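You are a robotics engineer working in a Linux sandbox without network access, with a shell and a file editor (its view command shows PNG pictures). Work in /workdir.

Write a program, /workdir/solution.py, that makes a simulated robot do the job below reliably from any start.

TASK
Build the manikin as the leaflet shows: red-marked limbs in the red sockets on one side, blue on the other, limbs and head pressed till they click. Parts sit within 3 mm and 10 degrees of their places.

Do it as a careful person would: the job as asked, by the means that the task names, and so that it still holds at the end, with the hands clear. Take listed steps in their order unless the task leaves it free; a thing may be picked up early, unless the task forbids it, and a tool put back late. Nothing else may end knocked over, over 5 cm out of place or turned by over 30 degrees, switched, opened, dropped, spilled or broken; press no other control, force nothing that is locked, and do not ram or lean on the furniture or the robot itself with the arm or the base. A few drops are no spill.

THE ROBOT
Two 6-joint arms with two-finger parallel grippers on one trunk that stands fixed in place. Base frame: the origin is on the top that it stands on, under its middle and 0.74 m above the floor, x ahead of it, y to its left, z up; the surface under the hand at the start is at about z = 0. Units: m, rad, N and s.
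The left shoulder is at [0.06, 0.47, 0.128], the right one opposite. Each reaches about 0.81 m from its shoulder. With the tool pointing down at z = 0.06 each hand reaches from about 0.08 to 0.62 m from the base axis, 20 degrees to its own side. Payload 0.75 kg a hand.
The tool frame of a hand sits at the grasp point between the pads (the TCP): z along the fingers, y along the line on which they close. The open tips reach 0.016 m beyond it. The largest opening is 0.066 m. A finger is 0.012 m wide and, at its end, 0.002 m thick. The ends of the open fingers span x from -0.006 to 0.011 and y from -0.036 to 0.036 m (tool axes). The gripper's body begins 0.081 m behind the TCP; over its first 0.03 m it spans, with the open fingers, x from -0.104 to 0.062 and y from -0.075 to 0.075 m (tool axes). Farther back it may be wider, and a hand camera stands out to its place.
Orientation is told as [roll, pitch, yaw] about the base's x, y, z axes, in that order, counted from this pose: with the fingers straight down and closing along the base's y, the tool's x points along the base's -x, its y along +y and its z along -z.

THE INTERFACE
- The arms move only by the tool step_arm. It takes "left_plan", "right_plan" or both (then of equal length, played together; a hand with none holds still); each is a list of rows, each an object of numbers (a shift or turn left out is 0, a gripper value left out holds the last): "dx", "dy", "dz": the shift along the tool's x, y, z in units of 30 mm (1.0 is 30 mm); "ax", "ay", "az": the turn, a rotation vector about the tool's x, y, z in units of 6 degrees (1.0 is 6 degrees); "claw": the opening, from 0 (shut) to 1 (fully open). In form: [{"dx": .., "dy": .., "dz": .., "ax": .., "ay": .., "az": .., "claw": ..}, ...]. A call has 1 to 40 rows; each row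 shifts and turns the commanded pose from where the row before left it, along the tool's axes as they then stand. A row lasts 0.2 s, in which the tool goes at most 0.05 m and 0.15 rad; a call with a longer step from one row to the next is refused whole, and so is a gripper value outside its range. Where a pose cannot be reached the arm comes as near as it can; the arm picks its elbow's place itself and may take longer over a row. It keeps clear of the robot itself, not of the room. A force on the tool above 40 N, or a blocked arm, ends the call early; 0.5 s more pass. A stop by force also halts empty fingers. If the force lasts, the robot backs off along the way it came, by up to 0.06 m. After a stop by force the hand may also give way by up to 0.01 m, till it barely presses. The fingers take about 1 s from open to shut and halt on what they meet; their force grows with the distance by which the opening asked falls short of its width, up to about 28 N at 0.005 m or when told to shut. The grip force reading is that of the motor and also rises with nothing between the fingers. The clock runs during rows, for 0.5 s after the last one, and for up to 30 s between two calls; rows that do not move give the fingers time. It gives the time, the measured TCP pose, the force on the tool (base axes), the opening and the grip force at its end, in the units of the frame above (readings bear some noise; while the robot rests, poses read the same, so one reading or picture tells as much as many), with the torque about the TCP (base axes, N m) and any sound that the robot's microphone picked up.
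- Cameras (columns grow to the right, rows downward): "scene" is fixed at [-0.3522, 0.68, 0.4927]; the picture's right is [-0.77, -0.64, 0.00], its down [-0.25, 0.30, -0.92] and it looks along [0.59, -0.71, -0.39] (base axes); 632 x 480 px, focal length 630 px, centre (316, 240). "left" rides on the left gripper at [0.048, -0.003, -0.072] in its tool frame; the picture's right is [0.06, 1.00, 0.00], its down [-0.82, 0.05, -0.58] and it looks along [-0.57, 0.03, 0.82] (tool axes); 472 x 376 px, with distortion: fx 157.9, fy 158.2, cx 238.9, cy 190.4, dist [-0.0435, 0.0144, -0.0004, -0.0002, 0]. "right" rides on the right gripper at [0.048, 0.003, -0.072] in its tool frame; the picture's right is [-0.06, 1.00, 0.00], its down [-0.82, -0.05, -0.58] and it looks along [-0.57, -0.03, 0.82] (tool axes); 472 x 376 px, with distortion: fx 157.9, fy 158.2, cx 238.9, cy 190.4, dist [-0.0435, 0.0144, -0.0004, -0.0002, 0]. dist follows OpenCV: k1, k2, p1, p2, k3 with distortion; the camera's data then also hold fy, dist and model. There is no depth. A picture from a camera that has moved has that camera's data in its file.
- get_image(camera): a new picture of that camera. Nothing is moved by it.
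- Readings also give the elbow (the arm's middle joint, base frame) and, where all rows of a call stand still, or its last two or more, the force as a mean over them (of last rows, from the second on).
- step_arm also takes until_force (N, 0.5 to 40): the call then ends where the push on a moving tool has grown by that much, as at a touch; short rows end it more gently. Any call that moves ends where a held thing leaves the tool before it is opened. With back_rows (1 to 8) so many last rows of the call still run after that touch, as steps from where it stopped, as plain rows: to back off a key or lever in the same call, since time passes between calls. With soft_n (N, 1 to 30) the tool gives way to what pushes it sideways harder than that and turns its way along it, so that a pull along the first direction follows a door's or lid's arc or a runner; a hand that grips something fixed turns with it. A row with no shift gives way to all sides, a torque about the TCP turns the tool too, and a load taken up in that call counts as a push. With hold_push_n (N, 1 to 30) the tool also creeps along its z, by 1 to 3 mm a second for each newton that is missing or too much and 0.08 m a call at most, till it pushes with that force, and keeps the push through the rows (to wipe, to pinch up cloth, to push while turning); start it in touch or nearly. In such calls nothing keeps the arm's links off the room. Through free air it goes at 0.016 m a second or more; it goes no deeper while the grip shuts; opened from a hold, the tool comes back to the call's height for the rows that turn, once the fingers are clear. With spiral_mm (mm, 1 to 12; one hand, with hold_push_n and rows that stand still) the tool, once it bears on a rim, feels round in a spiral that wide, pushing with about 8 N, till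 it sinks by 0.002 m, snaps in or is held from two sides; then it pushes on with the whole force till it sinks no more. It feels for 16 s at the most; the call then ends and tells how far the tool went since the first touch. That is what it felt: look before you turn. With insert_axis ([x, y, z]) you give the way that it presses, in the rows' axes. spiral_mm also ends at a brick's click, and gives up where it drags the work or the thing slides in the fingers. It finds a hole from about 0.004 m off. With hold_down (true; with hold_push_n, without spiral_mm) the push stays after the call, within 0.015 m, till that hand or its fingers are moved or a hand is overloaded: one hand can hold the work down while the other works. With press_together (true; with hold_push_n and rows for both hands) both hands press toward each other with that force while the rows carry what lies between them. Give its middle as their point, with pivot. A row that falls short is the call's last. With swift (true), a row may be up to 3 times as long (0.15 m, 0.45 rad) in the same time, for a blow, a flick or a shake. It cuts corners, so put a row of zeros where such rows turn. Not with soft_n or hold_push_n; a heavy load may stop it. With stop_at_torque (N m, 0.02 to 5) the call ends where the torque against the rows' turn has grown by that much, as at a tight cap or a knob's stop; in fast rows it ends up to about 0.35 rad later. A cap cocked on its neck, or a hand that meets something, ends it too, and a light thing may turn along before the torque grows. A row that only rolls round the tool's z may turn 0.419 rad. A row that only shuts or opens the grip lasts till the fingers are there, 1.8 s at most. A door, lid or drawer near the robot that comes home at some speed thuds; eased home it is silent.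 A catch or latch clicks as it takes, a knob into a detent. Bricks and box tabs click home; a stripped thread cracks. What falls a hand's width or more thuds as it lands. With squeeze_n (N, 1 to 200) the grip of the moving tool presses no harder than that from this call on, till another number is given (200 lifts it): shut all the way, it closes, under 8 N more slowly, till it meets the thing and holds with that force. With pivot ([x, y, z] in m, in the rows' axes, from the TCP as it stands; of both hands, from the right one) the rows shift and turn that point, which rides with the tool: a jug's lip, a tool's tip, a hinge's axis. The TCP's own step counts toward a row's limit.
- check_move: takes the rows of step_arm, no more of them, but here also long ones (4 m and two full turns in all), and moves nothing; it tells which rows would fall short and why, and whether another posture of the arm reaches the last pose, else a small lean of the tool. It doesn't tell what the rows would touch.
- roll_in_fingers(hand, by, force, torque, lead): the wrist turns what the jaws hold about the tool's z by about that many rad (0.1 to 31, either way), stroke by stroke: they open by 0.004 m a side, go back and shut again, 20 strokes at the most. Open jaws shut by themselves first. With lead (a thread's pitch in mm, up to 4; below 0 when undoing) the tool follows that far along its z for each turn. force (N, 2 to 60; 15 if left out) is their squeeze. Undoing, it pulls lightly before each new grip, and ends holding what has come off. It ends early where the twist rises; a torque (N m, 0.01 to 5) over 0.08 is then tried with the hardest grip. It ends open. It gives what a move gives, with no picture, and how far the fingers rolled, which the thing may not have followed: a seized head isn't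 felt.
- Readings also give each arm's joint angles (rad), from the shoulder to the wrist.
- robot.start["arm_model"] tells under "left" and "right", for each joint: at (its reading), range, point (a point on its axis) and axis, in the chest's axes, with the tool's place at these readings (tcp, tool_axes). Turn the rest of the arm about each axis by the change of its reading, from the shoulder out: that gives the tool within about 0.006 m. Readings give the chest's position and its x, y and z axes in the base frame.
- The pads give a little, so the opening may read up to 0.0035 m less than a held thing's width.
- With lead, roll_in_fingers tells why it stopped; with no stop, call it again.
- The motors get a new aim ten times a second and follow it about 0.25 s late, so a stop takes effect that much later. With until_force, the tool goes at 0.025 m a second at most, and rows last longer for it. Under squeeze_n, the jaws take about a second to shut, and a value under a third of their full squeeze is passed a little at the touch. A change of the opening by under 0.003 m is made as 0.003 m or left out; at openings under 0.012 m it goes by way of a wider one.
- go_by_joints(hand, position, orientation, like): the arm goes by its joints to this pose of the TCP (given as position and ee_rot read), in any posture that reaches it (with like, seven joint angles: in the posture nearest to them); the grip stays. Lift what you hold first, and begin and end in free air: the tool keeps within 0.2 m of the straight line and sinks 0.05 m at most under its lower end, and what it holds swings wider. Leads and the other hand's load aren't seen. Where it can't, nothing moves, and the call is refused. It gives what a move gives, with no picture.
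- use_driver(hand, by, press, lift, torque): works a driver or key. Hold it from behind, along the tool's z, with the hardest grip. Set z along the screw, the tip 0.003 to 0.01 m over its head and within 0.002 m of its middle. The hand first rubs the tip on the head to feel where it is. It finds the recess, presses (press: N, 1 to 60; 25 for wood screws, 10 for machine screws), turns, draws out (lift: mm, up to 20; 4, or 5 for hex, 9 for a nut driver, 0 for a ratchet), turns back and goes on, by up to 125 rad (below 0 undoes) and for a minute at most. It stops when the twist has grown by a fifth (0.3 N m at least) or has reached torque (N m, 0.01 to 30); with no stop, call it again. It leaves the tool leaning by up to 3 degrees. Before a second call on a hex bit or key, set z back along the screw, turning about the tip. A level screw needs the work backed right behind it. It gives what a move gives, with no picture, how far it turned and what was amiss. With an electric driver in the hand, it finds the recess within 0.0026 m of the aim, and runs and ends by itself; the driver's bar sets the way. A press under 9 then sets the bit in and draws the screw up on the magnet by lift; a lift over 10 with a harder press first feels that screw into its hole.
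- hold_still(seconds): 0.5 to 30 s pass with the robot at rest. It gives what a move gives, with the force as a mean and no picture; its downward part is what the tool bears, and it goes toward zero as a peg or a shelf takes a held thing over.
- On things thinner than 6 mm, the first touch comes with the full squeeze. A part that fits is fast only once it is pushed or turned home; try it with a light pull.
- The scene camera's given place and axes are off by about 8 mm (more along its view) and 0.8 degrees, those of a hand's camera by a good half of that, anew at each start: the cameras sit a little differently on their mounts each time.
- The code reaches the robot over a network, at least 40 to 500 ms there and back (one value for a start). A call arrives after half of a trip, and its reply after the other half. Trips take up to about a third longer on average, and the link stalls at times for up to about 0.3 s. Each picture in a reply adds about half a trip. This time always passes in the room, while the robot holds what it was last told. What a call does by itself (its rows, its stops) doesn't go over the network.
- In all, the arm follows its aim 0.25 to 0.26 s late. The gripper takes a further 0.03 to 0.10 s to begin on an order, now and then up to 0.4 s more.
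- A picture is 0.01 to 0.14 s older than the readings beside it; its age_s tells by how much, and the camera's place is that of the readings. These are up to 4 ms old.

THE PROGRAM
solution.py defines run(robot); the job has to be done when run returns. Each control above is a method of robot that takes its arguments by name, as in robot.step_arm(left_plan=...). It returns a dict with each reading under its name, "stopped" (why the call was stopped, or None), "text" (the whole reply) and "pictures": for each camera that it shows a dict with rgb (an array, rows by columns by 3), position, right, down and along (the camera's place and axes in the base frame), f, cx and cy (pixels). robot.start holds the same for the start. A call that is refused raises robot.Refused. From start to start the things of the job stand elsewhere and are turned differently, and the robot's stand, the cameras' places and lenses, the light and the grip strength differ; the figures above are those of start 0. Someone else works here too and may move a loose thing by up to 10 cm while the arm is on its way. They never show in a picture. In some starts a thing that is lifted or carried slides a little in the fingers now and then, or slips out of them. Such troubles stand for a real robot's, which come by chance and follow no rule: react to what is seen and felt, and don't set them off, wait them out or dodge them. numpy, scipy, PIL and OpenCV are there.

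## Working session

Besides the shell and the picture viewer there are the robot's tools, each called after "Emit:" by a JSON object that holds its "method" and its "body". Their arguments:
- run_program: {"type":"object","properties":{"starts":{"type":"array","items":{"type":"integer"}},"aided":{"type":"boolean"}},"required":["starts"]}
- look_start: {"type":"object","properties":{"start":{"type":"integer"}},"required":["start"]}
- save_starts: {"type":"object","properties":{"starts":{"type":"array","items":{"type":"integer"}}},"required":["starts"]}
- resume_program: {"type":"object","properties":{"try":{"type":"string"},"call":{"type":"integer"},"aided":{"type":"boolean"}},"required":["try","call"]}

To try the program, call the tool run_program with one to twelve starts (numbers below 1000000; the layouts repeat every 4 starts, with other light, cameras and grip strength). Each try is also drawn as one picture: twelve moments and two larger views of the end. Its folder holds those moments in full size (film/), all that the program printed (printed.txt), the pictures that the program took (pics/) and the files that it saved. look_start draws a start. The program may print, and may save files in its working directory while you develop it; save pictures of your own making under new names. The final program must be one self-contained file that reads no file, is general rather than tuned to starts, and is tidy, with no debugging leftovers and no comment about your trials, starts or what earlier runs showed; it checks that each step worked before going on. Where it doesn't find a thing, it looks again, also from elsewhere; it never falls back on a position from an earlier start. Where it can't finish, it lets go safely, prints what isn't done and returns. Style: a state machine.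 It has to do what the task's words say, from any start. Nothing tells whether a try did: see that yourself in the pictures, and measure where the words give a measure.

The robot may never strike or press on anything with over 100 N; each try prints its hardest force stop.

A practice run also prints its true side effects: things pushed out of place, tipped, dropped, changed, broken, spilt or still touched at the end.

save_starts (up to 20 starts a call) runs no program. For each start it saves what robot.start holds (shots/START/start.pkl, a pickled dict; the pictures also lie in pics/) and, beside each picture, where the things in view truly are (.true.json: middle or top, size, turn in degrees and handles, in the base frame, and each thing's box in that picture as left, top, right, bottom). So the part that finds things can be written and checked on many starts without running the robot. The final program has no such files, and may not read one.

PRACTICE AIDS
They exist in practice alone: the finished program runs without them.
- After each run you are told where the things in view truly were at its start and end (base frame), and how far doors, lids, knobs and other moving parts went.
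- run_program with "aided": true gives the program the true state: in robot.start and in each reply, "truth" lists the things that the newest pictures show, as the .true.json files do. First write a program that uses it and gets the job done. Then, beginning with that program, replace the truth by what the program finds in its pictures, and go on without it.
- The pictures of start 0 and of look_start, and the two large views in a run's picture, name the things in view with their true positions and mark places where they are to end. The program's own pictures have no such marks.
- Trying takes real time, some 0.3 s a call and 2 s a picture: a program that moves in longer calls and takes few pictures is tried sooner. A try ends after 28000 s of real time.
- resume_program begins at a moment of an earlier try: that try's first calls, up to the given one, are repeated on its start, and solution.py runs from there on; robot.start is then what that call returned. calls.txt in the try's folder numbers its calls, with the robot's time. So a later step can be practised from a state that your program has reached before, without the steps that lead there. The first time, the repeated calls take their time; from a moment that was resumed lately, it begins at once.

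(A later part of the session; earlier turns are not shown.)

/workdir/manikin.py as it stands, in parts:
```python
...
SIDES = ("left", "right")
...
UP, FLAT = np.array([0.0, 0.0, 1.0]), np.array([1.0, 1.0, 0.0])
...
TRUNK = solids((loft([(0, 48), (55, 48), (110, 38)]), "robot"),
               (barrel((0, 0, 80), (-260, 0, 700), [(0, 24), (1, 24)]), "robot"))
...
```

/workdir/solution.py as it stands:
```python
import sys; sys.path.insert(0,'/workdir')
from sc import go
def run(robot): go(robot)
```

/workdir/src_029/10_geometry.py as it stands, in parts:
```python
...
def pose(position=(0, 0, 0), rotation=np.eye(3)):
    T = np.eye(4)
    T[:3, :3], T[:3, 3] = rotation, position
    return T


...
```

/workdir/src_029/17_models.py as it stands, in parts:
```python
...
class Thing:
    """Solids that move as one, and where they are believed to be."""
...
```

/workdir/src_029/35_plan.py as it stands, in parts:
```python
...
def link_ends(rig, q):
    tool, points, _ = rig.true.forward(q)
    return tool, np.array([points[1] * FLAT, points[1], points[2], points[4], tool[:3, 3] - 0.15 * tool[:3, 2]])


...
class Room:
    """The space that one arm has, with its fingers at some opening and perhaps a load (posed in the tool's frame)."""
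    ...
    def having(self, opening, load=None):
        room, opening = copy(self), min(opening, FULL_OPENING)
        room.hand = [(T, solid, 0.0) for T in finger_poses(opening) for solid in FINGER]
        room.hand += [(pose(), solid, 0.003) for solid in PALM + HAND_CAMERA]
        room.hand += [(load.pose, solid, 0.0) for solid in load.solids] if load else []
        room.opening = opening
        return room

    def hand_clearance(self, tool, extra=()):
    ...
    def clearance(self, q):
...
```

```bash
cd /workdir && cat src/10_geometry.py src/40_grasp.py src/45_look.py
```

```text
from collections import namedtuple
from copy import copy
from functools import lru_cache
from itertools import islice, product

import cv2
import numpy as np
from scipy import ndimage, sparse
from scipy.spatial import ConvexHull, cKDTree
from scipy.spatial.transform import Rotation

SIDES = ("left", "right")
DEG = np.pi / 180
UP, FLAT = np.array([0.0, 0.0, 1.0]), np.array([1.0, 1.0, 0.0])
TOOL_DOWN = np.diag([-1.0, 1.0, -1.0])


class Trouble(Exception):
    """A step that did not work."""


# ---------------------------------------------------------------- geometry

def rot(vector):
    return cv2.Rodrigues(np.asarray(vector, float))[0]


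def rotvec(matrix):
    return Rotation.from_matrix(matrix).as_rotvec()


def pose(position=(0, 0, 0), rotation=np.eye(3)):
    T = np.eye(4)
    T[:3, :3], T[:3, 3] = rotation, position
    return T


def flat_pose(x, y, z, yaw):
    return pose((x, y, z), rot(UP * yaw))


def inv(T):
    return np.linalg.inv(T)


def apply(T, points):
    return np.asarray(points) @ T[:3, :3].T + T[:3, 3]


def nudged(T, step):
    """T shifted by step[:3] and turned in its place by step[3:], in the outer frame."""
    return pose(T[:3, 3] + step[:3], rot(step[3:]) @ T[:3, :3])


def shifted(T, shift):
    return pose(T[:3, 3] + shift, T[:3, :3])


def gap(A, B):
    """The step that nudges B onto A."""
    return np.r_[A[:3, 3] - B[:3, 3], rotvec(A[:3, :3] @ B[:3, :3].T)]


def between(A, B, share):
    return nudged(A, share * gap(B, A))


def norm(vectors):
    return np.linalg.norm(vectors, axis=-1)


def unit(vectors):
    vectors = np.asarray(vectors, float)
    return vectors / np.maximum(norm(vectors), 1e-12)[..., None]


def wrap(angle):
    return (angle + np.pi) % (2 * np.pi) - np.pi


def bearing(vector):
    return np.arctan2(vector[1], vector[0])


def tilt_of(T):
    return np.arccos(np.clip(T[2, 2], -1, 1))


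def aim(heading, tilt, roll=0.0):
    """Tool axes with the fingers swung from straight down towards a heading."""
    return Rotation.from_euler("xyz", [roll, -tilt, heading]).as_matrix() @ TOOL_DOWN


def towards(direction):
    """The shortest turn from straight up to a direction."""
    return rot(unit(np.cross(UP, direction) + (1e-9, 0, 0)) * np.arccos(np.clip(unit(direction)[2], -1, 1)))


def sphere(count):
    """Directions that are spread evenly."""
    z, turn = np.linspace(1, -1, count), 2.4 * np.arange(count)
    return np.c_[np.sqrt(1 - z * z) * np.cos(turn), np.sqrt(1 - z * z) * np.sin(turn), z]


def axes_matrix(axes):
    u, _, vt = np.linalg.svd(np.array(axes, float).T)
    return u @ vt


class Chain:
    """Kinematics of one arm, in the base frame."""

    def __init__(self, start, side):
        model = start["arm_model"][side]
        chest = pose(np.round(start["chest position"], 3), axes_matrix(start["chest axes"]))
        self.used = [i for i, axis in enumerate(model["axis"]) if any(axis)]
        at, axis, point, limits = (np.array(model[key])[self.used]
                                   for key in ("at", "axis", "point", "range"))
        self.at, self.limits = at, limits
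        self.axes, self.points = unit(axis) @ chest[:3, :3].T, apply(chest, point)
        self.tool = chest @ pose(model["tcp"], axes_matrix(model["tool_axes"]))
        self.upright = self.forward(np.zeros(6))

    def changed(self, zeros, motion):
        """The chain with these angles added to all readings, and moved as a whole."""
        chain = copy(self)
        chain.at, chain.tool = self.at - zeros, motion @ self.tool
        chain.axes, chain.points = self.axes @ motion[:3, :3].T, apply(motion, self.points)
        return chain

    def forward(self, q):
        """The tool's pose, and a point on each joint's axis with that axis."""
        R, t = np.eye(3), np.zeros(3)
        points, axes = np.empty((6, 3)), np.empty((6, 3))
        for i in range(6):
            points[i], axes[i] = R @ self.points[i] + t, R @ self.axes[i]
            R = R @ rot(self.axes[i] * (q[i] - self.at[i]))
            t = points[i] - R @ self.points[i]
        return pose(t, R) @ self.tool, points, axes

    def jacobian(self, q):
        T, points, axes = self.forward(q)
        return T, np.vstack([np.cross(axes, T[:3, 3] - points).T, axes.T])

    def solve(self, target, q):
        """Joint angles near q that reach the target, or None."""
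        for _ in range(30):
            T, J = self.jacobian(q)
            error = gap(target, T)
            if np.abs(error).max() < 2e-5:
                return q
            step = np.linalg.solve(J.T @ J + 1e-5 * np.eye(6), J.T @ error)
            q = q + step * min(1.0, 0.4 / np.abs(step).max())
        return None

    def refined(self, q, tool):
        """The joint readings, made to agree with the finer reading of the tool's pose."""
        exact = self.solve(tool, q)
        return q if exact is None else exact

    def postures(self, target):
        """Roughly the joint angles that reach the target with the elbow up, for both ways of the wrist."""
        tool, points, axes = self.upright
        wrist = target[:3, 3] - norm(tool[:3, 3] - points[4]) * target[:3, 2] - points[1]
        upper, fore, span = norm(points[2] - points[1]), norm(points[4] - points[2]), norm(wrist)
        if not 0.1 < span < upper + fore:
            return []
        lean = np.arctan2(norm(wrist[:2]), wrist[2])
        upper_lean = lean - np.arccos((upper ** 2 + span ** 2 - fore ** 2) / (2 * upper * span))
        fore_lean = lean + np.arccos((fore ** 2 + span ** 2 - upper ** 2) / (2 * fore * span))
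        shoulder = upper_lean - np.arctan2(*(points[2] - points[1])[[0, 2]])
        R = (rot(UP * bearing(wrist)) @ rot((0, fore_lean, 0))).T @ target[:3, :3]
        roll, bend, spin = bearing(R[:, 2]), np.arccos(np.clip(R[2, 2], -1, 1)), np.arctan2(R[2, 1], -R[2, 0])
        signs = np.sign(axes.sum(1))
        return [wrap(signs * (bearing(wrist), shoulder, fore_lean - shoulder, roll + flip, bend * np.cos(flip), spin + flip))
                for flip in (0, np.pi)]


# ---------------------------------------------------------------- choosing a grasp

SLACK = 0.005       # how much wider than a part the fingers leave it
BACK = pose((0, 0, -0.045))

# Ways to hold a part, in millimetres and degrees: a point between the pads, the part's width there, how far up the pads
# that point lies, the fingers' headings and tilts about an axis of the part, and what clearance it is worth to avoid them.
Hold = namedtuple("Hold", "point width depth headings tilts cost axis", defaults=(0, UP))
Way = namedtuple("Way", "merit clearance postures")


class Grasp(namedtuple("Grasp", "tool width cost clearance final", defaults=(0.0, AMPLE, False))):
    """The tool's pose in the part's frame and the width between the pads; a final grasp places the part with that clearance."""

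    @property
    def opening(self):
        """How wide the fingers come at the part."""
        return self.width + (0.018 if self.final else 0.011)


class Part:
    """How a part is taken and where it goes, in millimetres and degrees."""

    def __init__(self, name, host, place, rise, holds, spares, push, firm=16, give=9, entry=8, clicks=False, holder=None):
        self.name = name
        self.host, self.place = host, pose(np.array(place) / 1000)      # the place is in the host's frame
        self.rise = rise / 1000         # how far above its place it is just free
        self.holds = holds              # by these it is put in its place
        self.spares = spares            # by these it is only picked up or passed on
        self.spot = np.array(push[0]) / 1000        # where it is pushed
        self.over, self.tilts = push[1:]            # how far the fingers reach over that spot, and their tilts
        self.firm = firm                # how many newtons it can be pressed with while it is held
        self.give = give / 1000         # how far the arm may be held back before the part counts as blocked
        self.entry = entry / 1000       # how deep it has to go to be surely in
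        self.clicks, self.holder = clicks, holder
        self.turns = [flat_pose(0, 0, 0, a * DEG) for a in (range(0, 360, 15) if name in ROUND else [0])]

    @lru_cache
    def grasps(self, spare):
        """The grasps at which only the pads touch the part."""
        room, grasps = Room(None, [Thing(self.name, SHAPES[self.name], pose(UP))]), []
        for point, width, depth, headings, tilts, cost, axis in self.spares if spare else self.holds:
            for heading, tilt in product(headings, tilts):
                R = towards(axis) @ aim(heading * DEG, tilt * DEG)
                grasp = Grasp(pose((point - R @ (4, 0, depth)) / 1000, R), width / 1000, cost / 1000, final=not spare)
                holding, around, tool = room.having(grasp.width + 0.003), room.having(grasp.opening), pose(UP) @ grasp.tool
                if holding.hand_clearance(tool) > 0 and around.hand_clearance(tool @ BACK) > 0.003:
                    grasps.append(grasp)
        return grasps

    def pushes(self):
        """Tool poses, in the part's frame, at which the underside of the shut fingers lies on it."""
        for heading, tilt in product(AROUND, self.tilts):
            R = aim(heading * DEG, tilt * DEG)
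            yield pose(self.spot - R @ (10 + 0.19 * self.over, 0, 16 - self.over) / 1000, R)


def limb_holds(name, places):
    """Holds all round a limb, each given by a segment, the share of its length, the width there and a cost."""
    joints = JOINTS[name]
    return [Hold(joints[i] + share * (joints[i + 1] - joints[i]), width, 11, range(0, 360, 12), (-115, -90, -65, 65, 90, 115),
                 cost, joints[i + 1] - joints[i]) for i, share, width, cost in places]


def body_holds(hold, height=None):
    """A hold from all sides in its plane, and one by the top and the bottom."""
    tilts = range(-180, 180, 15)
    holds = [hold._replace(tilts=tilts)]
    return holds + [Hold((0, 0, height / 2), height, 8, (90, 270), tilts, axis=(1, 0, 0))] if height else holds


def askew_hold(hold, angle, width):
    """A hold of an oval part that is turned to either side, for where the fingers have no room otherwise."""
    return hold._replace(width=width, headings=(-angle, angle, 180 - angle, 180 + angle), tilts=range(-75, 76, 15), cost=angle / 8)


AROUND = range(0, 360, 10)
ALONG_LEG = (0, 0.25, 16, 3), (0, 0.6, 20, 0), (1, 0, 18, 2), (1, 0.68, 25, 0), (1, 1, 22, 3)
ALONG_ARM = (0, 0, 19, 2), (0, 0.55, 16, 0), (1, 0.4, 15, 0), (2, 0.45, 14, 2)
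# No leg is held with the rod between the fingers; across its bend the pads would swing the blue leg round.
RED_KNEE = Hold(JOINTS["red leg"][1], 18, 10, range(-110, 131, 10), (52, 60, 68, 76))
BLUE_KNEE = Hold(JOINTS["blue leg"][1], 18, 9, [*range(74, 135, 10), *range(254, 305, 10)], (45, 52, 60, 68), axis=(-15, 7, 113))
PELVIS = Hold((0, 0, 15), 39, 7, (0, 180), range(42, 62, 3))
WAIST = Hold((0, 0, 11), 34, 9, [0], (35, 42, 50))
CHEST = Hold((0, 0, 38), 42, 6, (0, 180), range(15, 65, 2))
NECK = Hold((0, 0, 10), 20, 10, [0], (20, 28, 36))
HEAD = Hold((0, 0, 23), 33, 7, [0], (20, 30, 40, 50))
LEVEL = dict(tilts=(60, 70, 80), cost=5)
ON_FOOT = ((0, -9, 8.7), 0, (30, 40, 50, 60))
PARTS = {part.name: part for part in (      # in the order of the leaflet
    Part("red leg", "stand", (-19.4, -4.5, 19.5), 12, [RED_KNEE], limb_holds("red leg", ALONG_LEG),
         ON_FOOT, firm=22, clicks=True, holder="red holder"),
    Part("blue leg", "stand", (34.1, -12.6, 19.5), 12, [BLUE_KNEE, BLUE_KNEE._replace(headings=range(0, 301, 10), cost=4)],
         limb_holds("blue leg", ALONG_LEG), ON_FOOT, firm=22, clicks=True, holder="blue holder"),
    Part("pelvis", "stand", (0, 0, 160.5), 136.5, [PELVIS],
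         body_holds(PELVIS, 32) + [askew_hold(PELVIS, 25, 42.5), askew_hold(PELVIS, 45, 49)], ((14, 0, 32), 0, (40, 60))),
    Part("waist", "stand", (0, 0, 193), 104, [WAIST, WAIST._replace(**LEVEL)], body_holds(WAIST, 18), ((11, 0, 18), 0, (40, 60))),
    Part("chest", "stand", (0, 0, 211), 86, [CHEST],
         body_holds(CHEST, 58) + [askew_hold(CHEST, 25, 46)], ((11, 0, 57), 0, (40, 60))),
    Part("neck", "stand", (0, 0, 269), 28, [NECK, NECK._replace(**LEVEL)], body_holds(NECK, 15), ((8, 0, 15), 0, (40, 60))),
    Part("head", "stand", (0, 0, 284), 13, [HEAD, HEAD._replace(**LEVEL)], body_holds(HEAD),
         ((0, 0, 40), 12, [79]), firm=4, entry=3.5, clicks=True),
    Part("blue arm", "chest", (33.1, 0, 43), 14.5, [Hold((8.5, -1.7, 11), 19, 9, range(160, 201, 5), range(20, 71, 10))],
         limb_holds("blue arm", ALONG_ARM), ((8.5, -1.7, 19.1), 7, [79]), firm=10, give=6, clicks=True, holder="blue holder"),
    Part("red arm", "chest", (-33.1, 0, 43), 14.5, [Hold((-2, -0.8, 11), 19, 9, range(-15, 16, 5), range(70, 101, 5))],
         limb_holds("red arm", ALONG_ARM), ((-2, -0.8, 19.3), 7, [79]), give=6, clicks=True, holder="red holder"))}
STOWED = {"red leg": pose((0.045, 0, 0.02)), "blue leg": pose((-0.045, 0, 0.02), rot((0, -0.04, 0))),       # in their holders
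          "red arm": pose((-0.04, 0, 0.105), rot((0, -0.02, 0))), "blue arm": pose((0.04, 0, 0.105), rot((0, 0.02, 0)))}
FOREARM = [pose((-0.0545, 0, 0.049), aim(0, tilt * DEG)) @ pose((-0.004, 0, -0.008)) for tilt in range(50, 131, 20)]
FOREARM_WIDTH = 0.0145
NO_WAY = Way(-1.0, -1.0, None)


def clear_way(stops, grasp, enough=-1.0, tightest=0.0):
    """The better way through (room, tool pose) stops, if none is too tight and its merit is enough.

    The merit is the least clearance, less the grasp's cost and something for joints near a limit or a dead point.
    """
    best, rig, options = NO_WAY, stops[0][0].rig, []
    for _, tool in stops:
        options.append(rig.postures(tool))
        if not options[-1]:
            return NO_WAY
    for q in sorted(options[0], key=lambda q: abs(q[3])):
        way = [q]
        for choices in options[1:]:
            way.append(min(choices, key=lambda q: np.abs(q - way[-1]).max()))
        way = np.array(way)
        bend, leeway = np.abs(way[:, 4]).min(), np.minimum(way - rig.limits[:, 0], rig.limits[:, 1] - way).min()
        if bend < 0.15 or np.abs(np.diff(way, axis=0)).max() > 0.8:
            continue
        cost = grasp.cost + 0.0002 * abs(q[3]) + np.maximum((0.7 - bend, 0.2 - leeway, 1 - way[:, 2].min()), 0) @ (0.003, 0.02, 0.008)
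        least, needed = grasp.clearance, max(tightest, enough + cost, best.merit + cost)
        for (room, _), q in zip(stops, way):
            least = min(least, room.clearance(q)) if least > needed else least
        if least > needed:
            best = Way(least - cost, least, way)
    return best


def best_way(options, enough=-1.0, tightest=0.0):
    """Of several (label, stops, grasp), the label and the way with the most merit."""
    best = None, NO_WAY
    for label, stops, grasp in options:
        way = clear_way(stops, grasp, max(enough, best[1].merit), tightest)
        best = (label, way) if way.merit > best[1].merit else best
    return best


def beside(held, grasps, margin):
    """Those of the grasps by which a hand can take the part from the other hand, and that one can then draw back."""
    giver = pose(UP) @ held.tool
    room = Room(None, hand_things(giver, held.width + SLACK) + [Thing("camera", HAND_CAMERA, giver, 0.012)])
    for grasp in grasps:
        holding, around, tool = room.having(grasp.width), room.having(grasp.opening), pose(UP) @ grasp.tool
        stops = (holding, tool), (around, tool), (around, tool @ BACK), (holding, shifted(tool, 0.03 * giver[:3, 2]))
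        if all(space.hand_clearance(where) > margin for space, where in stops):
            yield grasp


def picking(room, where, grasp, lift):
    """Stops of taking a part, in a room without that part."""
    around, holding, tool = room.having(grasp.opening), room.having(grasp.width), where @ grasp.tool
    return [(around, between(tool, tool @ BACK, share)) for share in (1, 0.5, 0)] + [(holding, shifted(tool, UP * lift))]


def placing(room, tool, width, rise):
    """Stops of lowering a part to its place and leaving it, in a room without that part."""
    around, holding = room.having(width + SLACK), room.having(width)
    return ([(holding, shifted(tool, UP * height)) for height in np.linspace(rise + 0.015, 0.005, int(rise / 0.03) + 2)]
            + [(around, between(tool, tool @ BACK, share)) for share in (0, 0.5, 1)])


# ---------------------------------------------------------------- choosing where to look from

# Places of the left hand above all things, with its heading, tilt and spin; the right hand takes their mirror images.
OUTLOOKS = ((0.28, 0.22, 0.35, -140, -10, 0), (0.40, 0.34, 0.35, -170, -10, 0), (0.42, 0.50, 0.35, -80, 10, 0),
            (0.48, 0.44, 0.35, -90, 40, 40), (0.30, 0.46, 0.35, -70, 70, 40), (0.36, 0.48, 0.38, -20, 70, 20),
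            (0.24, 0.36, 0.35, -70, 30, 60), (0.22, 0.10, 0.36, -50, 30, 0), (0.06, 0.10, 0.35, 60, -10, 40),
            (0.06, 0.04, 0.35, -30, 60, -60), (0.06, 0.08, 0.35, -40, 10, -40), (0.06, 0.30, 0.35, -60, 20, -20))
ASIDE = (0.36, 0.49, 0.35, -100, 10, 0)
UNKNOWN = Thing("unknown", solids((cuboid((120, 620), (-330, 330), (0, 300)), "paper")), pose(), 0.015)


def outlook(rig, x, y, z, heading, tilt, spin):
    mirror = 1 if rig.side == "left" else -1
    return pose((x, mirror * y, z), aim(mirror * heading * DEG, tilt * DEG) @ rot(UP * mirror * spin * DEG))


def looking(rig, eye, target, swing=0.0):
    """The tool pose whose camera stands at the eye and sees the target clear of the fingers."""
    line = target - eye
    R = aim(bearing(line) + swing, np.arctan2(norm(line[:2]), -line[2]) - 12 * DEG)
    return pose(eye - R @ rig.mount[:3, 3], R)


def unhidden(eye, points, things):
    """Which of the points can be seen from the eye."""
    depth, seen = norm(points - eye), np.ones(len(points), bool)
    for thing in things:
        origin, rays = apply(inv(thing.pose), eye), unit(points - eye) @ thing.pose[:3, :3]
        for solid in thing.solids:
            seen &= solid.entry(origin, rays) > depth - 0.002
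    return seen


def viewpoints(arm, room, points, things, distances, elevations, other_eyes=()):
    """Joint readings from which the points show, best first: near, unhidden, and across the other lines of sight."""
    target, found = points.mean(0), []
    for distance, elevation, azimuth in product(distances, np.array(elevations) * DEG, np.arange(0, 360, 15) * DEG):
        line = np.r_[np.cos(elevation) * np.array([np.cos(azimuth), np.sin(azimuth)]), np.sin(elevation)]
        eye = target + distance * line
        across = min([min(norm(np.cross(line, unit(other - target))), 0.85) for other in other_eyes], default=1)
        options = [(q, swing) for swing in (0, -0.5, 0.5) for q in arm.rig.postures(looking(arm.rig, eye, target, swing))
                   if abs(q[4]) > 0.25 and across > 0.3]
        worth = across * np.sqrt(distances[0] / distance) * unhidden(eye, points, things).mean() ** 2 if options else 0
        found += [(worth - 0.1 * np.abs(q - arm.q) @ SWEEP - 0.2 * abs(swing), q) for q, swing in options if worth > 0.15]
    return (q for _, q in sorted(found, key=lambda entry: -entry[0]) if room.clearance(q) > 0.013)
```

```bash
cd /workdir && cat sd.py sc.py rl.py rm.py stub.py modes.py
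```

```text
from manikin import *
import pickle,re,collections
st,out=pickle.load(open('sc.pkl','rb')); rigs={s:Rig(st,s) for s in SIDES}
B=[];OK=[]
for side,path,t in out:
    m=re.search(r'\(row (\d+): ([^;]*)',t)
    if m and 'body' in m[2] and int(m[1])>11: B.append((side,(path[int(m[1])]+path[int(m[1])-1])/2)); OK+=[(side,q) for q in path[10:int(m[1]):3]]
    elif not m: OK+=[(side,q) for q in path[:9:-3]]
def feats(side,q):
    rig=rigs[side]; T,ends=link_ends(rig,q); S=rig.chain.points[1]; F={}
    for n,t in zip(('f1','f2','palm','d405','cam'),hand_things(T,.066)[:2]+[Thing('p',PALM[:2],T,.012),Thing('p',PALM[2:],T,.012),Thing('c',HAND_CAMERA,T,.012)]):
        P=apply(t.pose,t.skin()); 
        for k,(a,b) in enumerate(((ends[0],ends[1]),(ends[1],ends[2]))):
            s=np.clip((P-a)@(b-a)/((b-a)@(b-a)),0,1); d=norm(P-a-s[:,None]*(b-a)); i=d.argmin(); F[n,k]=(d[i],P[i]-S*FLAT)
    P=np.linspace(ends[3],ends[4],5)
    for k,(a,b) in enumerate(((ends[0],ends[1]),(ends[1],ends[2]))):
        s=np.clip((P-a)@(b-a)/((b-a)@(b-a)),0,1); d=norm(P-a-s[:,None]*(b-a)); i=d.argmin(); F['wrist',k]=(d[i]-.035,P[i]-S*FLAT)
    return F
if __name__=='__main__':
    print(len(B),len(OK)); rooms={s:Room(rigs[s],[Thing('trunk',TRUNK,pose(),.012)]).having(.066) for s in SIDES}
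    C=np.array([rooms[s].clearance(q) for s,q in B])*1e3; print('my clearance at refusal',np.percentile(C,[0,10,25,50,75,90,97,100]).round())
    im=np.full((500,1500,3),255,np.uint8); cnt=collections.Counter()
    for L,col,r in ((OK,(200,200,200),1),(B,None,2)):
        for s,q in L:
            F=feats(s,q); k=min(F,key=lambda k:F[k][0]); d,P=F[k]
            c=col or {'f1':(0,0,255),'f2':(0,0,255),'palm':(255,0,0),'d405':(0,160,0),'cam':(255,0,255),'wrist':(0,0,0)}[k[0]]
            if not col: cnt[k]+=1
            if P[2]<.15: cv2.circle(im,(int(250+500*SIDES.index(s)-P[1]*1400),int(250-P[0]*1400)),r,c,-1)
            cv2.circle(im,(int(1050+np.hypot(*P[:2])*1400),int(480-P[2]*1400)),r,c,-1)
    for x in (250,750): cv2.circle(im,(x,250),105,(0,200,200),1)
    cv2.line(im,(1155,480),(1155,300),(0,200,200)); cv2.line(im,(1050,480),(1050,0),(0,0,0))
    cv2.imwrite('v/m.png',im); print(cnt)
import sys; sys.path.insert(0,'/workdir')
from manikin import *
import pickle
def go(robot):
    link=Link(robot); r=np.random.default_rng(1); out=[]
    for arm in link.arms:
        rig=arm.rig; room=Room(rig,[Thing('trunk',TRUNK,pose(),.012)]).having(.066); S=rig.chain.points[1]; n=0
        while n<350:
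            a=r.uniform(-2.2,2.2)-np.sign(S[1])*.9; d=r.uniform(.17,.33)
            T=pose(np.r_[S[:2]+d*np.array([np.cos(a),np.sin(a)]),r.uniform(.02,.3)],aim(r.uniform(-np.pi,np.pi),r.uniform(0,100)*DEG)@rot(UP*r.choice([0,0,1])*r.uniform(-3,3)))
            Q=[q for q in rig.postures(T) if abs(q[4])>.4 and abs(q[3])<1.6]
            if not Q or room.clearance(Q[0])<.02: continue
            q=Q[0]; path=list(np.linspace(arm.q,q,11))
            if min(room.clearance(x) for x in path)<.01: continue
            T=rig.tool(q); way=unit(unit((S-T[:3,3])*FLAT)+r.normal(size=3)*.25)
            for k in range(1,31):
                q=rig.solve(shifted(T,way*.005*k),q)
                if q is None or rig.tool(q)[2,3]<.015: break
                path.append(q)
            if room.clearance(path[-1])>.012: continue
            P=[rig.tool(x) for x in path]; n+=1
            try: t=robot.check_move(**{arm.side+'_plan':[step_row(a,b) for a,b in zip(P,P[1:])]})['text']
            except robot.Refused as e: t='refused %s'%e
            out.append((arm.side,path,t))
    st={k:v for k,v in robot.start.items()}
    pickle.dump((st,out),open('/workdir/sc.pkl','wb')); print(len(out))
# planning feasibility on random layouts
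from hv import *
NOM={'leaflet':(.49,.08,.06,6),'stand':(.26,.02,.06,25),'red holder':(.27,.23,.06,38),'blue holder':(.26,-.19,.06,38),'chest':(.09,.2,.08,42),'pelvis':(.1,-.02,.08,42),'waist':(.1,.08,.08,42),'neck':(.1,-.1,.08,42),'head':(.09,-.2,.08,42)}
def layout(j,seed,gapmin=.02):
    r=np.random.default_rng(seed)
    while True:
        placed=[j.things['trunk']]; ok=True
        for n,(x,y,d,a) in NOM.items():
            for _ in range(30):
                j.put(n,flat_pose(x+r.uniform(-d,d),y+r.uniform(-d,d),0,(-90+r.uniform(-a,a))*DEG))
                t=j.laden(n); P=apply(t.pose,t.skin()); P=P[P[:,2]<.12]
                if all(o.distance(P).min()>(.028 if o.name=='trunk' else gapmin) for o in placed): placed.append(t); break
            else: ok=False; break
        if ok: return
def make(seed):
    j=job('028_start28',CK); layout(j,seed); return j
CK=int(os.environ.get('CK',0)) or sorted(int(l.split()[0][1:]) for l in open('runs/028_start28/out.txt') if l.startswith('#') and ' choose' in l)[0]
if __name__=='__main__':
  for seed in range(int(sys.argv[1]),int(sys.argv[2])):
    j=make(seed); res=[]; t=time.time()
    for _ in range(9):
        L=[]; p=dry(j,say=lambda *a:L.append(' '.join(map(str,a))))
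        if p is None: j.things[j.name].pose=j.place_of(j.name); j.built.append(j.name); j.tried=[]; j.loosen(); res.append('%s FAIL %s'%(j.name,L[-1].strip()))
        elif p: res.append('%s %d passes'%(j.name,p))
        elif float(L[0].split(' c')[-1].split()[0])<2.5: res.append('%s tight %s'%(j.name,L[0].split(' c')[-1].split()[0]))
    home=j.place_of('chest')@PARTS['red arm'].place
    a,_=j.come([(tool,[home@tool@BACK,home@tool]) for tool in FOREARM],FULL_OPENING)
    print(seed,'%.0fs'%(time.time()-t),'sq',a and a.side[0],res,flush=True)
# one part is moved up to 10 cm
from rl import *
from rp import top
if __name__=='__main__':
  for seed in range(int(sys.argv[1]),int(sys.argv[2])):
    j=make(seed//5); r=np.random.default_rng(seed); name=['pelvis','waist','chest','neck','head'][seed%5]
    for n in list(PARTS)[:list(PARTS).index(name)]:
        j.name=n; j.things[n].pose=j.place_of(n); j.built.append(n); j.checked.append(n); j.loosen()
    T=j.things[name].pose
    while True:
        a=r.uniform(0,7); j.things[name].pose=nudged(T,np.r_[r.uniform(.04,.1)*np.array([np.cos(a),np.sin(a),0]),0,0,r.uniform(-.5,.5)]); t=j.things[name]; P=apply(t.pose,t.skin())
        g=min((o.distance(P).min(),o.name) for o in j.scene(name))
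        if g[0]>.008: break
    L=[]; W=t.pose; p=dry(j,say=lambda *a:L.append(' '.join(map(str,a))))
    if p!=0: print(seed,name,f1(1000*W[:2,3]),'r%.0f'%(1e3*norm(W[:2,3])),round(bearing(W[:3,0])/DEG),'gap %.0f %s'%(g[0]*1e3,g[1]),p,'' if p else L[-1],flush=True)
import sys
a=sys.argv[1] if len(sys.argv)>1 else "go(robot,{})"
open('/workdir/solution.py','w').write("import sys; sys.path.insert(0,'/workdir')\nfrom modes import *\ndef run(robot): "+a+"\n")
# test modes on top of DJob: forced handovers, forced drops
from dj import *
START=lambda:int(os.getcwd().split('start')[-1])
class Hand(DJob):
    which=('red leg','blue leg','blue arm','red arm')
    def tiers(s,arm):
        t=super().tiers(arm)
        return islice(t,1,None) if s.name in s.which and not s.hands() and not s.tried and sys._getframe(1).f_code.co_name=='choose' else t
class Obl(DJob):
    def tiers(s,arm):
        t=super().tiers(arm)
        if s.part.holder or s.hands() or s.tried or sys._getframe(1).f_code.co_name!='choose': return t
        T=list(t)[-1]; O=[g for g in T if g.cost>.003]
        return iter([O if s.name in('pelvis','chest') else T,T])
class Drop(DJob):
    def plan(s,names):
        s.todo=list(names); s.rng=np.random.default_rng(START()); s.R.limit=6000; M.SETBACKS=25; return s
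    def carry(s):
        if s.name not in s.todo: return super().carry()
        s.todo.remove(s.name); arm=s.hands()[s.name]
        if s.rng.random()<.6:
            turn,way=s.way_to_place(Room(arm.rig,s.scene(s.name)),Grasp(inv(arm.load.pose),s.held.width),-.002)
            if way.postures is not None:
                s.park(s.other(arm)); room=s.room(arm); c=room.route(room.porch(arm.q),room.porch(way.postures[0]))
                if c:
                    path=arm.legs([arm.q,c[0]],.012)+arm.legs(c,.035); arm.follow(path[:int(len(path)*s.rng.uniform(.1,.6))+1])
        print('DROP',s.name,'from',f1(1000*s.thing(s.name).pose[:3,3])); arm.load=None; arm.grip(s.held.width+.015); arm.send([{}]*3); arm.grip(0)
        raise Trouble('dropped')
def go(robot,table):
    m=table.get(START(),None)
    if m is None: DJob(robot).play(patience=5)
    elif m=='obl': Obl(robot).play(patience=6)
    elif m=='hand': Hand(robot).play(patience=5)
    else: Drop(robot).plan(m).play(patience=12)
```

```bash
cd /workdir && export OMP_NUM_THREADS=1 && cat > se.py <<'E'
from sd import *
rooms={s:Room(rigs[s],[Thing('trunk',TRUNK,pose(),.012)]).having(.066) for s in SIDES}
def cl(s,q,zt,r):
    tool,ends=link_ends(rigs[s],q); c=np.linspace(ends[0],ends[0]+UP*zt,3)
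    return min(rooms[s].clearance(q),rooms[s].hand_clearance(tool,[(c,r)]))*1e3
OKs=[o for o in OK[::2] if rooms[o[0]].clearance(o[1])>.005]
print(len(B),len(OKs))
for zt,r in ((0,.01),(.128,.09),(.1,.1),(.1,.11),(.08,.11),(.08,.12),(.06,.12),(.1,.12)):
    C=np.array([cl(s,q,zt,r) for s,q in B]); O=np.array([cl(s,q,zt,r) for s,q in OKs])
    print(zt,r,'refusal',np.percentile(C,[10,25,50,75,90,97,100]).round(),'>2mm %.2f'%(C>2).mean(),'ok lost %.2f'%(O<2).mean(),flush=True)
E
timeout 550 python se.py; grep -h -B2 -A6 "body" runs/029_start36/out.txt | head -40; grep -h -B2 -A6 "body" runs/029_start43/out.txt | head -40
```

```text
364 2200
0 0.01 refusal [-29. -18.  -8.   9.  23.  37.  40.] >2mm 0.34 ok lost 0.00
0.128 0.09 refusal [-43. -32. -22.  -5.  13.  23.  40.] >2mm 0.19 ok lost 0.10
0.1 0.1 refusal [-40. -31. -19.  -6.   5.  15.  40.] >2mm 0.14 ok lost 0.08
0.1 0.11 refusal [-50. -41. -28. -15.  -5.   5.  40.] >2mm 0.05 ok lost 0.18
0.08 0.11 refusal [-42. -32. -19.  -8.  -1.   7.  40.] >2mm 0.07 ok lost 0.09
0.08 0.12 refusal [-51. -41. -28. -16.  -9.  -2.  40.] >2mm 0.02 ok lost 0.18
0.06 0.12 refusal [-42. -31. -19. -11.  -3.   2.  40.] >2mm 0.03 ok lost 0.10
0.1 0.12 refusal [-60. -51. -38. -25. -14.  -5.  40.] >2mm 0.02 ok lost 0.27
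#421 seek waist t775 real892 w66.0 
   fallen waist True 20 [140.9 306.1  0.3] vs truth [1.9 1.1 0.3] yaw 165 tilt 0.1/0
      #433 t833 r  F [0.1, 2.3, -4.0] w 0.066 right hand out of reach, approached as far as the arm can: row 16 (row 16: the arm would meet the robot's body; short by 0.012 m and 0.017 rad)
   fallen waist True 23 [140. 305.8  0.5] vs truth [1.1 0.9 0.6] yaw 69 tilt 0.6/0
#434 choose waist t841 real951 w66.0 
#434 reach waist t841 real953 w66.0 left final h60 t35 m4.2 q[1.9 -0.2 2.6 -0.6 1.2 2.4]
    move #442 l [-0.7 0.1 0.1 -0.3 0. -0. ] F [0.4 -6.5 -1.1] w52.1 
   fit waist 443 0.34/55 [1.7 0.1 0.2 -0.1 -0.1 -6.5] vs truth [2.7 0.9 0.2] yaw 63 tilt 0.1/0
      #444 t863 l  F [-2.5, -1.0, 4.3] w 0.0521 left hand out of reach, approached as far as the arm can: row 4 (row 4: the arm would meet the robot's body; short by 0.006 m and 0.017 rad)
    move #444 l [-15.6 -2.9 19.3  0.3  0.1  3.4] F [-2.5 -1.  4.3] w52.1 FAILED
   fit waist 443,445 0.35/119 [0.2 -0.1 -0.1 -0.1 -0.1 0.2] vs truth [2.8 0.8 0.1] yaw 63 tilt 0.3/0
      #446 t864 l  F [-2.9, -0.4, 3.6] w 0.0521 left hand out of reach, approached as far as the arm can: row 1 (row 1: the arm would meet the robot's body; short by 0.004 m and 0.0 rad)
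    settle 1 [-15.6 -2.7 19.2  0.4  0.2  3.2]
#446 take waist t864 real970 w52.1 
      #447 t866 l {'squeeze_n': 200} F [0.7, -1.4, 3.2] w 0.0
    move #449 l [3.6 4. -3.2 0.6 -0.2 0.3] F [1.7 0.4 -6.4] w51.5 
TROUBLE #449 take waist the waist has not come away in the fingers
  truth {'name': 'manikin waist ball', 'centre': [0.139, 0.305, 0.009], 'size': [0.034, 0.034, 0.018], 'yaw': -117.0, 'tilt': 0, 'foot_top_z': [0.0, 0.018]}
--
#528 seek waist t1020 real1102 w65.3 
   fallen waist True 24 [140.7 306.2  0.2] vs truth [1.7 1.2 0.2] yaw 77 tilt 0.2/0
      #540 t1081 r  F [-2.8, 12.3, 7.0] w 0.066 right hand out of reach, approached as far as the arm can: row 16 (row 16: the arm would meet the robot's body; short by 0.012 m and 0.017 rad)
   fallen waist True 27 [139.9 305.8  0.4] vs truth [1. 0.9 0.5] yaw 69 tilt 0.6/0
#541 choose waist t1090 real1178 w65.3 
#541 reach waist t1090 real1180 w65.3 left final h45 t35 m4.2 q[1.9 -0.3 2.7 -0.6 1.1 2.3]
    move #549 l [1.2 2.9 -1.6 0.5 -0.3 0.2] F [1.5 -0.1 -6.6] w51.5 
   fit waist 550 0.39/56 [1.1 -0.3 0.3 -0.1 -0.2 0.2] vs truth [2. 0.6 0.3] yaw 69 tilt 0.3/0
      #551 t1114 l  F [-2.6, -1.3, 4.5] w 0.0515 left hand out of reach, approached as far as the arm can: row 4 (row 4: the arm would meet the robot's body; short by 0.005 m and 0.0 rad)
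    move #551 l [-14.5 -0.1 19.5  0.1 -0.  -0.4] F [-2.6 -1.3 4.5] w51.5 FAILED
   fit waist 550,552 0.40/121 [0.4 -0.  0.1 0. -0.2 -0.1] vs truth [2.4 0.5 0.4] yaw 69 tilt 0.5/0
      #553 t1115 l  F [-1.7, -1.3, 4.0] w 0.0515 left hand out of reach, approached as far as the arm can: row 1 (row 1: the arm would meet the robot's body; short by 0.004 m and 0.0 rad)
    settle 1 [-14.6  0.1 19.3  0.  0.2 -0.3]
#553 take waist t1115 real1204 w51.5 
      #554 t1116 l {'squeeze_n': 200} F [1.0, 0.7, 1.8] w 0.0
    move #556 l [1.9 2.1 -1.7 0.4 -0.1 0.6] F [1.9 0. -7. ] w52.5 
TROUBLE #556 take waist the waist has not come away in the fingers
  truth {'name': 'manikin waist ball', 'centre': [0.139, 0.305, 0.009], 'size': [0.034, 0.034, 0.018], 'yaw': -117.0, 'tilt': 0, 'foot_top_z': [0.0, 0.018]}
--
#635 seek waist t1260 real1352 w66.0 
   fallen waist True 24 [140.9 306.  0.2] vs truth [1.9 1. 0.3] yaw 165 tilt 0.3/0
    move #541 l [-0.4 1.1 -0.6 0.1 -0.2 -0. ] F [0.9 2.9 1. ] w66.1 
   fit chest 542 0.41/117 [-0.2 0.5 0.4 -1.5 -0.5 -0.2] vs truth [-2.4 -1.2 2.2] yaw -1 tilt 80.3/80
      #543 t1121 l  F [-0.3, 0.4, 3.9] w 0.0661 left hand out of reach, approached as far as the arm can: row 5 (row 5: the arm would meet the robot's body; short by 0.007 m and 0.0 rad)
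    move #543 l [-3.6 6.1 14.6 0.6 0.7 0.2] F [-0.3 0.4 3.9] w66.1 FAILED
   fit chest 542,544 0.40/262 [0.2 -0.1 -0.3 -0.1 -0.3 -0. ] vs truth [-2.2 -1.3 2. ] yaw -1 tilt 80.0/80
      #545 t1122 l  F [1.0, 2.6, 4.9] w 0.0661 left hand out of reach, approached as far as the arm can: row 1 (row 1: the arm would meet the robot's body; short by 0.003 m and 0.0 rad)
    settle 1 [-3.9 6.1 14.5 0.8 1.  0.3]
#545 take chest t1122 real1188 w66.1 
      #546 t1124 l {'squeeze_n': 200} F [-0.6, 1.1, 1.0] w 0.0574
    move #547 l [-2.2 -0.4 -2.7 0.2 0.4 -0.5] F [1.1 1. -6.6] w57.4 
      #548 t1129 l {'squeeze_n': 200} F [1.6, 1.4, -5.1] w 0.0574
    move #549 l [0.5 0.4 -0.4 0.1 0.  0.2] F [0.7 0.8 -6.4] w57.4 
```

```bash
cd /workdir && cat dj.py ed.py build.py; ls runs | tail -30
```

```text
# dev wrapper round Job: logs, truth, checkpoints
from dv import *
import manikin as M, traceback
class Log:
    """robot proxy that counts calls and logs"""
    def __init__(s,robot,start=None,n=0):
        s._r=robot; s.start=start or robot.start; s.n=n; s.Refused=robot.Refused; s.truth={}; s.limit=n+2500; s.last=s.start
    def __getattr__(s,k):
        f=getattr(s._r,k)
        def g(**kw):
            s.n+=1
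            if s.n>s.limit: raise RuntimeError('call limit')
            r=f(**kw)
            for t in r.get('truth') or []:
                n=NAMES.get(t['name'],t['name'])
                if n=='limb holder': n='red holder' if t['centre'][1]>.03 else 'blue holder'
                o=s.truth.get(n); s.truth[n]=t
                if o and n!=getattr(s,'busy',None) and (norm(np.subtract(o['centre'],t['centre']))>.004 or abs(o['tilt']-t['tilt'])>6): print('!!MOVED #%d'%s.n,n,o['centre'],o['yaw'],o['tilt'],'->',t['centre'],t['yaw'],t['tilt'])
            if k!='get_image':
                s.last=r; x=[y for y in news(r) if not y.startswith('stops so far')]; o={a:b for a,b in kw.items() if not a.endswith('_plan') and a!='insert_axis'}
                sd='left' if 'left_plan' in kw else 'right'
                if x or o: print('      #%d t%.0f'%(s.n,r['time']),sd[0],o or '','F',r[sd+'_ft_force'],'w',r[sd+'_gripper_width'],*[y.replace('; the commanded pose is now the measured one','*') for y in x])
            return r
        return g
def f1(x): return np.array2string(np.asarray(x),precision=1,suppress_small=True,separator=' ').replace('  ',' ').replace('[ ','[')
M.Way.__new__.__defaults__=(None,)
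SKIP=('views','arms','things','arm','R','first','state','log','sounds','t0')
FITS_=[None]
_fit=M.fit
def fit_(*a,**k):
    FITS_[0]=_fit(*a,**k); return FITS_[0]
M.fit=fit_
class DJob(Job):
    def __init__(s,robot,resume=None):
        sys.stdout=open('out.txt','w',buffering=1); s.state=''; s.first='begin'; s.log=open('log.pkl','wb')
        if resume:
            ck=pickle.load(open(f'/workdir/runs/{resume[0]}/ck/{resume[1]}.pkl','rb')); s.R=Log(robot,ck['start'],ck['n'])
        else: s.R=Log(robot)
        super().__init__(s.R)
        if resume:
            for a,d in zip(s.arms,ck['arms']): a.rig.correct(d['errors']); a.rig.cast=d['cast']; a.read(ck.get('reply') or d['reply']); a.rest=d.get('rest',a.q); a.sent=d.get('sent'); a.load=d['load'] and s.things[d['load'][0]].at(d['load'][1])
            s.things={n:(s.things.get(n) or UNKNOWN).at(T) for n,T in ck['things'].items()}; s.__dict__.update(ck['misc']); s.sounds+=ck['sounds']; s.R.truth=ck['truth']; s.R.last=ck.get('reply')
            if ck['arm'] is not None: s.arm=s.arms[ck['arm']]
            s.first=ck['state']
        pickle.dump(s.R.start,s.log)
    def save(s,state):
        os.makedirs('ck',exist_ok=True); st=dict(s.R.start); st['pictures']={k:{a:b for a,b in v.items() if a!='rgb'} for k,v in st['pictures'].items()}
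        pickle.dump(dict(start=st,n=s.R.n,state=state,arm=s.arms.index(s.arm) if s.arm else None,sounds=s.sounds,reply={k:v for k,v in s.R.last.items() if k not in('pictures','arm_model')},truth=s.R.truth,
          arms=[dict(errors=a.rig.errors,cast=a.rig.cast,rest=a.rest,sent=a.sent,load=a.load and (a.load.name,a.load.pose)) for a in s.arms],
          things={n:t.pose for n,t in s.things.items()},misc={k:v for k,v in s.__dict__.items() if k not in SKIP}),open(f'ck/{s.R.n}.pkl','wb'))
    def look(s,arm):
        v=super().look(arm); o=s.other(arm); v.tag='%d'%s.R.n
        pickle.dump(dict(tag=v.tag,state=s.state,name=s.name or '',side=arm.side,rgb=v.rgb,q=v.q,opening=v.opening,focal=v.focal,centre=v.centre,dist=v.dist,other=(o.q,o.opening),tools={a.side:T for a,T in v.tools.items()},truth=dict(s.R.truth),scene={t.name:t.pose for t in s.scene()}),s.log); s.log.flush()
        return v
    def noted(s,views):
        pickle.dump(dict(tags=[v.tag for v in views],then=[v.then for v in views],scene={t.name:t.pose for t in s.scene()},errors=[a.rig.errors for a in s.arms],casts=[a.rig.cast for a in s.arms]),s.log); s.log.flush()
    def tru(s,name,T):
        t=s.R.truth.get(name)
        if not t or name not in SHAPES: return ''
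        P=np.vstack([x.vertices for x in SHAPES[name]]); c=apply(T,(P.min(0)+P.max(0))/2)
        return 'vs truth %s yaw %.0f tilt %.1f/%d'%(f1(1000*(c-t['centre'])),wrap(bearing(T[:3,0])-t['yaw']*DEG)/DEG,tilt_of(T)/DEG,t['tilt'])
    def refit(s,views,spreads,*a,**k):
        T={t.name:t.pose for t in s.scene()}; r=super().refit(views,spreads,*a,**k); s.noted(views)
        for n,f in zip(spreads,FITS_[0]): print('   fit',n,','.join(v.tag for v in views),'%.2f/%d'%f[1:],f1(mm(gap(f.pose,T[n]))),s.tru(n,f.pose))
        return r
    def locate(s,views):
        r=super().locate(views); s.noted(views)
        for n in s.standing(): print('   found',n,s.tru(n,s.things[n].pose))
        return r
    def locate_fallen(s,name,views):
        r=super().locate_fallen(name,views); s.noted(views); print('   fallen',name,r,len(views),f1(1000*s.things[name].pose[:3,3]),s.tru(name,s.things[name].pose)); return r
    def askew(s,*a):
        r=super().askew(*a); print('   askew %.1f truth %d'%(r/DEG,s.R.truth['chest']['yaw']-s.R.truth['stand']['yaw']) if s.R.truth else ''); return r
    def rising(s,*a):
        r=super().rising(*a); print('   rising',a[0].name,'%.2f'%r); return r
    def recover(s,e):
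        print('TROUBLE #%d'%s.R.n,s.state,s.name,e)
        for a in s.arms: s.look(a)
        s.R.get_image(camera='scene'); print('  truth',s.R.truth.get(s.name))
        return super().recover(e) if s.setbacks<s.patience else None
    def play(s,state=None,until=None,patience=0):
        state=getattr(s,state or s.first); t0=time.time(); s.patience=patience; SKIP_=SKIP
        while state:
            s.R.busy=next((x.load.name for x in s.arms if x.load),None) or (s.name if state.__name__ in('take','take_over','check','push','regrasp') else None)
            s.state=state.__name__; s.save(s.state); a=s.arm; x=''
            if a and a.load and s.state in('insert','press','release'): x='off '+f1(mm(gap(inv(s.place_of(s.name)@s.turn)@a.tool@a.load.pose,pose())))
            if s.state=='reach': G=s.grasp.tool; x='%s %s h%.0f t%.0f m%.1f q%s'%(a.side,'final' if s.grasp.final else 'spare %s'%f1(1000*G[:3,3]),bearing(-G[:3,0]+G[:3,2])/DEG,np.arccos(min(1,-G[2,2]))/DEG,s.way.merit*1e3,f1(s.way.postures[0]))
            print('#%d'%s.R.n,s.state,s.name or '','t%.0f real%.0f'%(s.R.last['time'],time.time()-t0),'w%.1f'%(a.opening*1e3) if a else '',x)
            if until and until(s): break
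            try: state=state()
            except Trouble as e: state=s.recover(e)
            except Exception: print('CRASH',traceback.format_exc()); break
        print('END',s.built,s.faults)
_settle=Arm.settle
def settle(a,T,*x,**k):
    n=a.link.robot.n; r=_settle(a,T,*x,**k); print('    settle',a.link.robot.n-n,f1(mm(gap(a.tool,T)))); return r
Arm.settle=settle
_move=dj_move=Arm.move
def move(a,T,*x,**k):
    r=_move(a,T,*x,**k); e=mm(gap(a.tool,T))
    if sys._getframe(1).f_code.co_name!='settle': print('    move #%d'%a.link.robot.n,a.side[0],f1(e),'F',f1(a.force),'w%.1f'%(a.opening*1e3),'' if r else 'FAILED')
    return r
Arm.move=move
_lean=dj_lean=Arm.lean
def lean(a,q,p,f):
    r=_lean(a,q,p,f); print('    lean #%d'%a.link.robot.n,f,f1(mm(gap(a.tool,a.rig.tool(q)))),'F',f1(a.force),'w%.1f'%(a.opening*1e3)); return r
Arm.lean=lean
def load(run,tags=None):
    """views of a run, with .things"""
    f=open(f'/workdir/runs/{run}/log.pkl','rb'); start=pickle.load(f); L={}; rigs={k:Rig(start,k) for k in SIDES}
    while True:
        try: e=pickle.load(f)
        except Exception: break
        if 'tag' in e:
            if tags is None or int(e['tag']) in tags: L[e['tag']]=e
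        else:
            for t,th in zip(e['tags'],e.get('then') or [{}]*99):
                if t in L: L[t]['scene']={n:th.get(n,pose())@T for n,T in e['scene'].items()}
            for k,er,c in zip(SIDES,e['errors'],e['casts']): rigs[k].correct(er); rigs[k].cast=c
    V={}
    for e in L.values():
        rig=rigs[e['side']]; T=rig.chain.forward(e['q'])[0]@rig.told_mount
        v=View(dict(rgb=e['rgb'],f=e['focal'][0],fy=e['focal'][1],cx=e['centre'][0]+.5,cy=e['centre'][1]+.5,dist=e['dist'],position=T[:3,3],right=T[:3,0],down=T[:3,1],along=T[:3,2]),rig,e['q'],e['opening'])
        v.tag=e['tag']; v.e=e; v.other_arm=arm_things(rigs['left' if e['side']=='right' else 'right'],*e['other'])
        v.things={n:Thing(n,SHAPES[n],T) for n,T in e['scene'].items() if n in SHAPES}; V[int(v.tag)]=v
    return V
def show(run,tags=None,cols=4,k=1,lines=True,pick=None):
    from mod import tile
    V=load(run,tags); ims=[]
    for t,v in V.items():
        if (pick and not pick(v.e)): continue
        im=cv2.resize(v.rgb[...,::-1],None,fx=k,fy=k,interpolation=cv2.INTER_CUBIC); th=list(v.things.values())
        for x in th if lines else []:
            p,_,_=visible_outline(v,x,th,4/k)
            for a in v.project(apply(x.pose,p)): cv2.circle(im,tuple(int(round(b)) for b in (a+.5)*k-.5),0 if k<2 else 1,(255,0,255),-1)
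        im=np.ascontiguousarray(im[::-1,::-1]); cv2.putText(im,'%d %s %s %s'%(t,v.e['side'][0],v.e['state'],v.e['name']),(2,14),0,.5,(0,255,255),1); ims.append(im)
    tile(ims,cols)
def sub(f,a,b):
    f='/workdir/src/'+f+('' if f.endswith('.py') else '.py') if not f.startswith('/') else f
    t=open(f).read(); assert t.count(a)==1,(f,a,t.count(a)); open(f,'w').write(t.replace(a,b))
def between(f,a,b,new):
    """replace from marker a up to (not including) marker b"""
    f='/workdir/src/'+f+('' if f.endswith('.py') else '.py') if not f.startswith('/') else f
    t=open(f).read(); i=t.index(a); j=t.index(b,i+1) if b else len(t); open(f,'w').write(t[:i]+new+t[j:])
import glob,sys
txt=''.join(open(f).read() for f in sorted(glob.glob('/workdir/src/*.py')))
open('/workdir/manikin.py','w').write(txt)
if len(sys.argv)>1: open('/workdir/solution.py','w').write(txt)
026_start3
026_start4
026_start5
026_start6
026_start7
027_start20
027_start21
027_start22
027_start23
027_start24
027_start25
027_start26
027_start27
028_start28
028_start29
028_start30
028_start31
028_start32
028_start33
028_start34
028_start35
029_start36
029_start37
029_start38
029_start39
029_start40
029_start41
029_start42
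029_start43
030_start0
```

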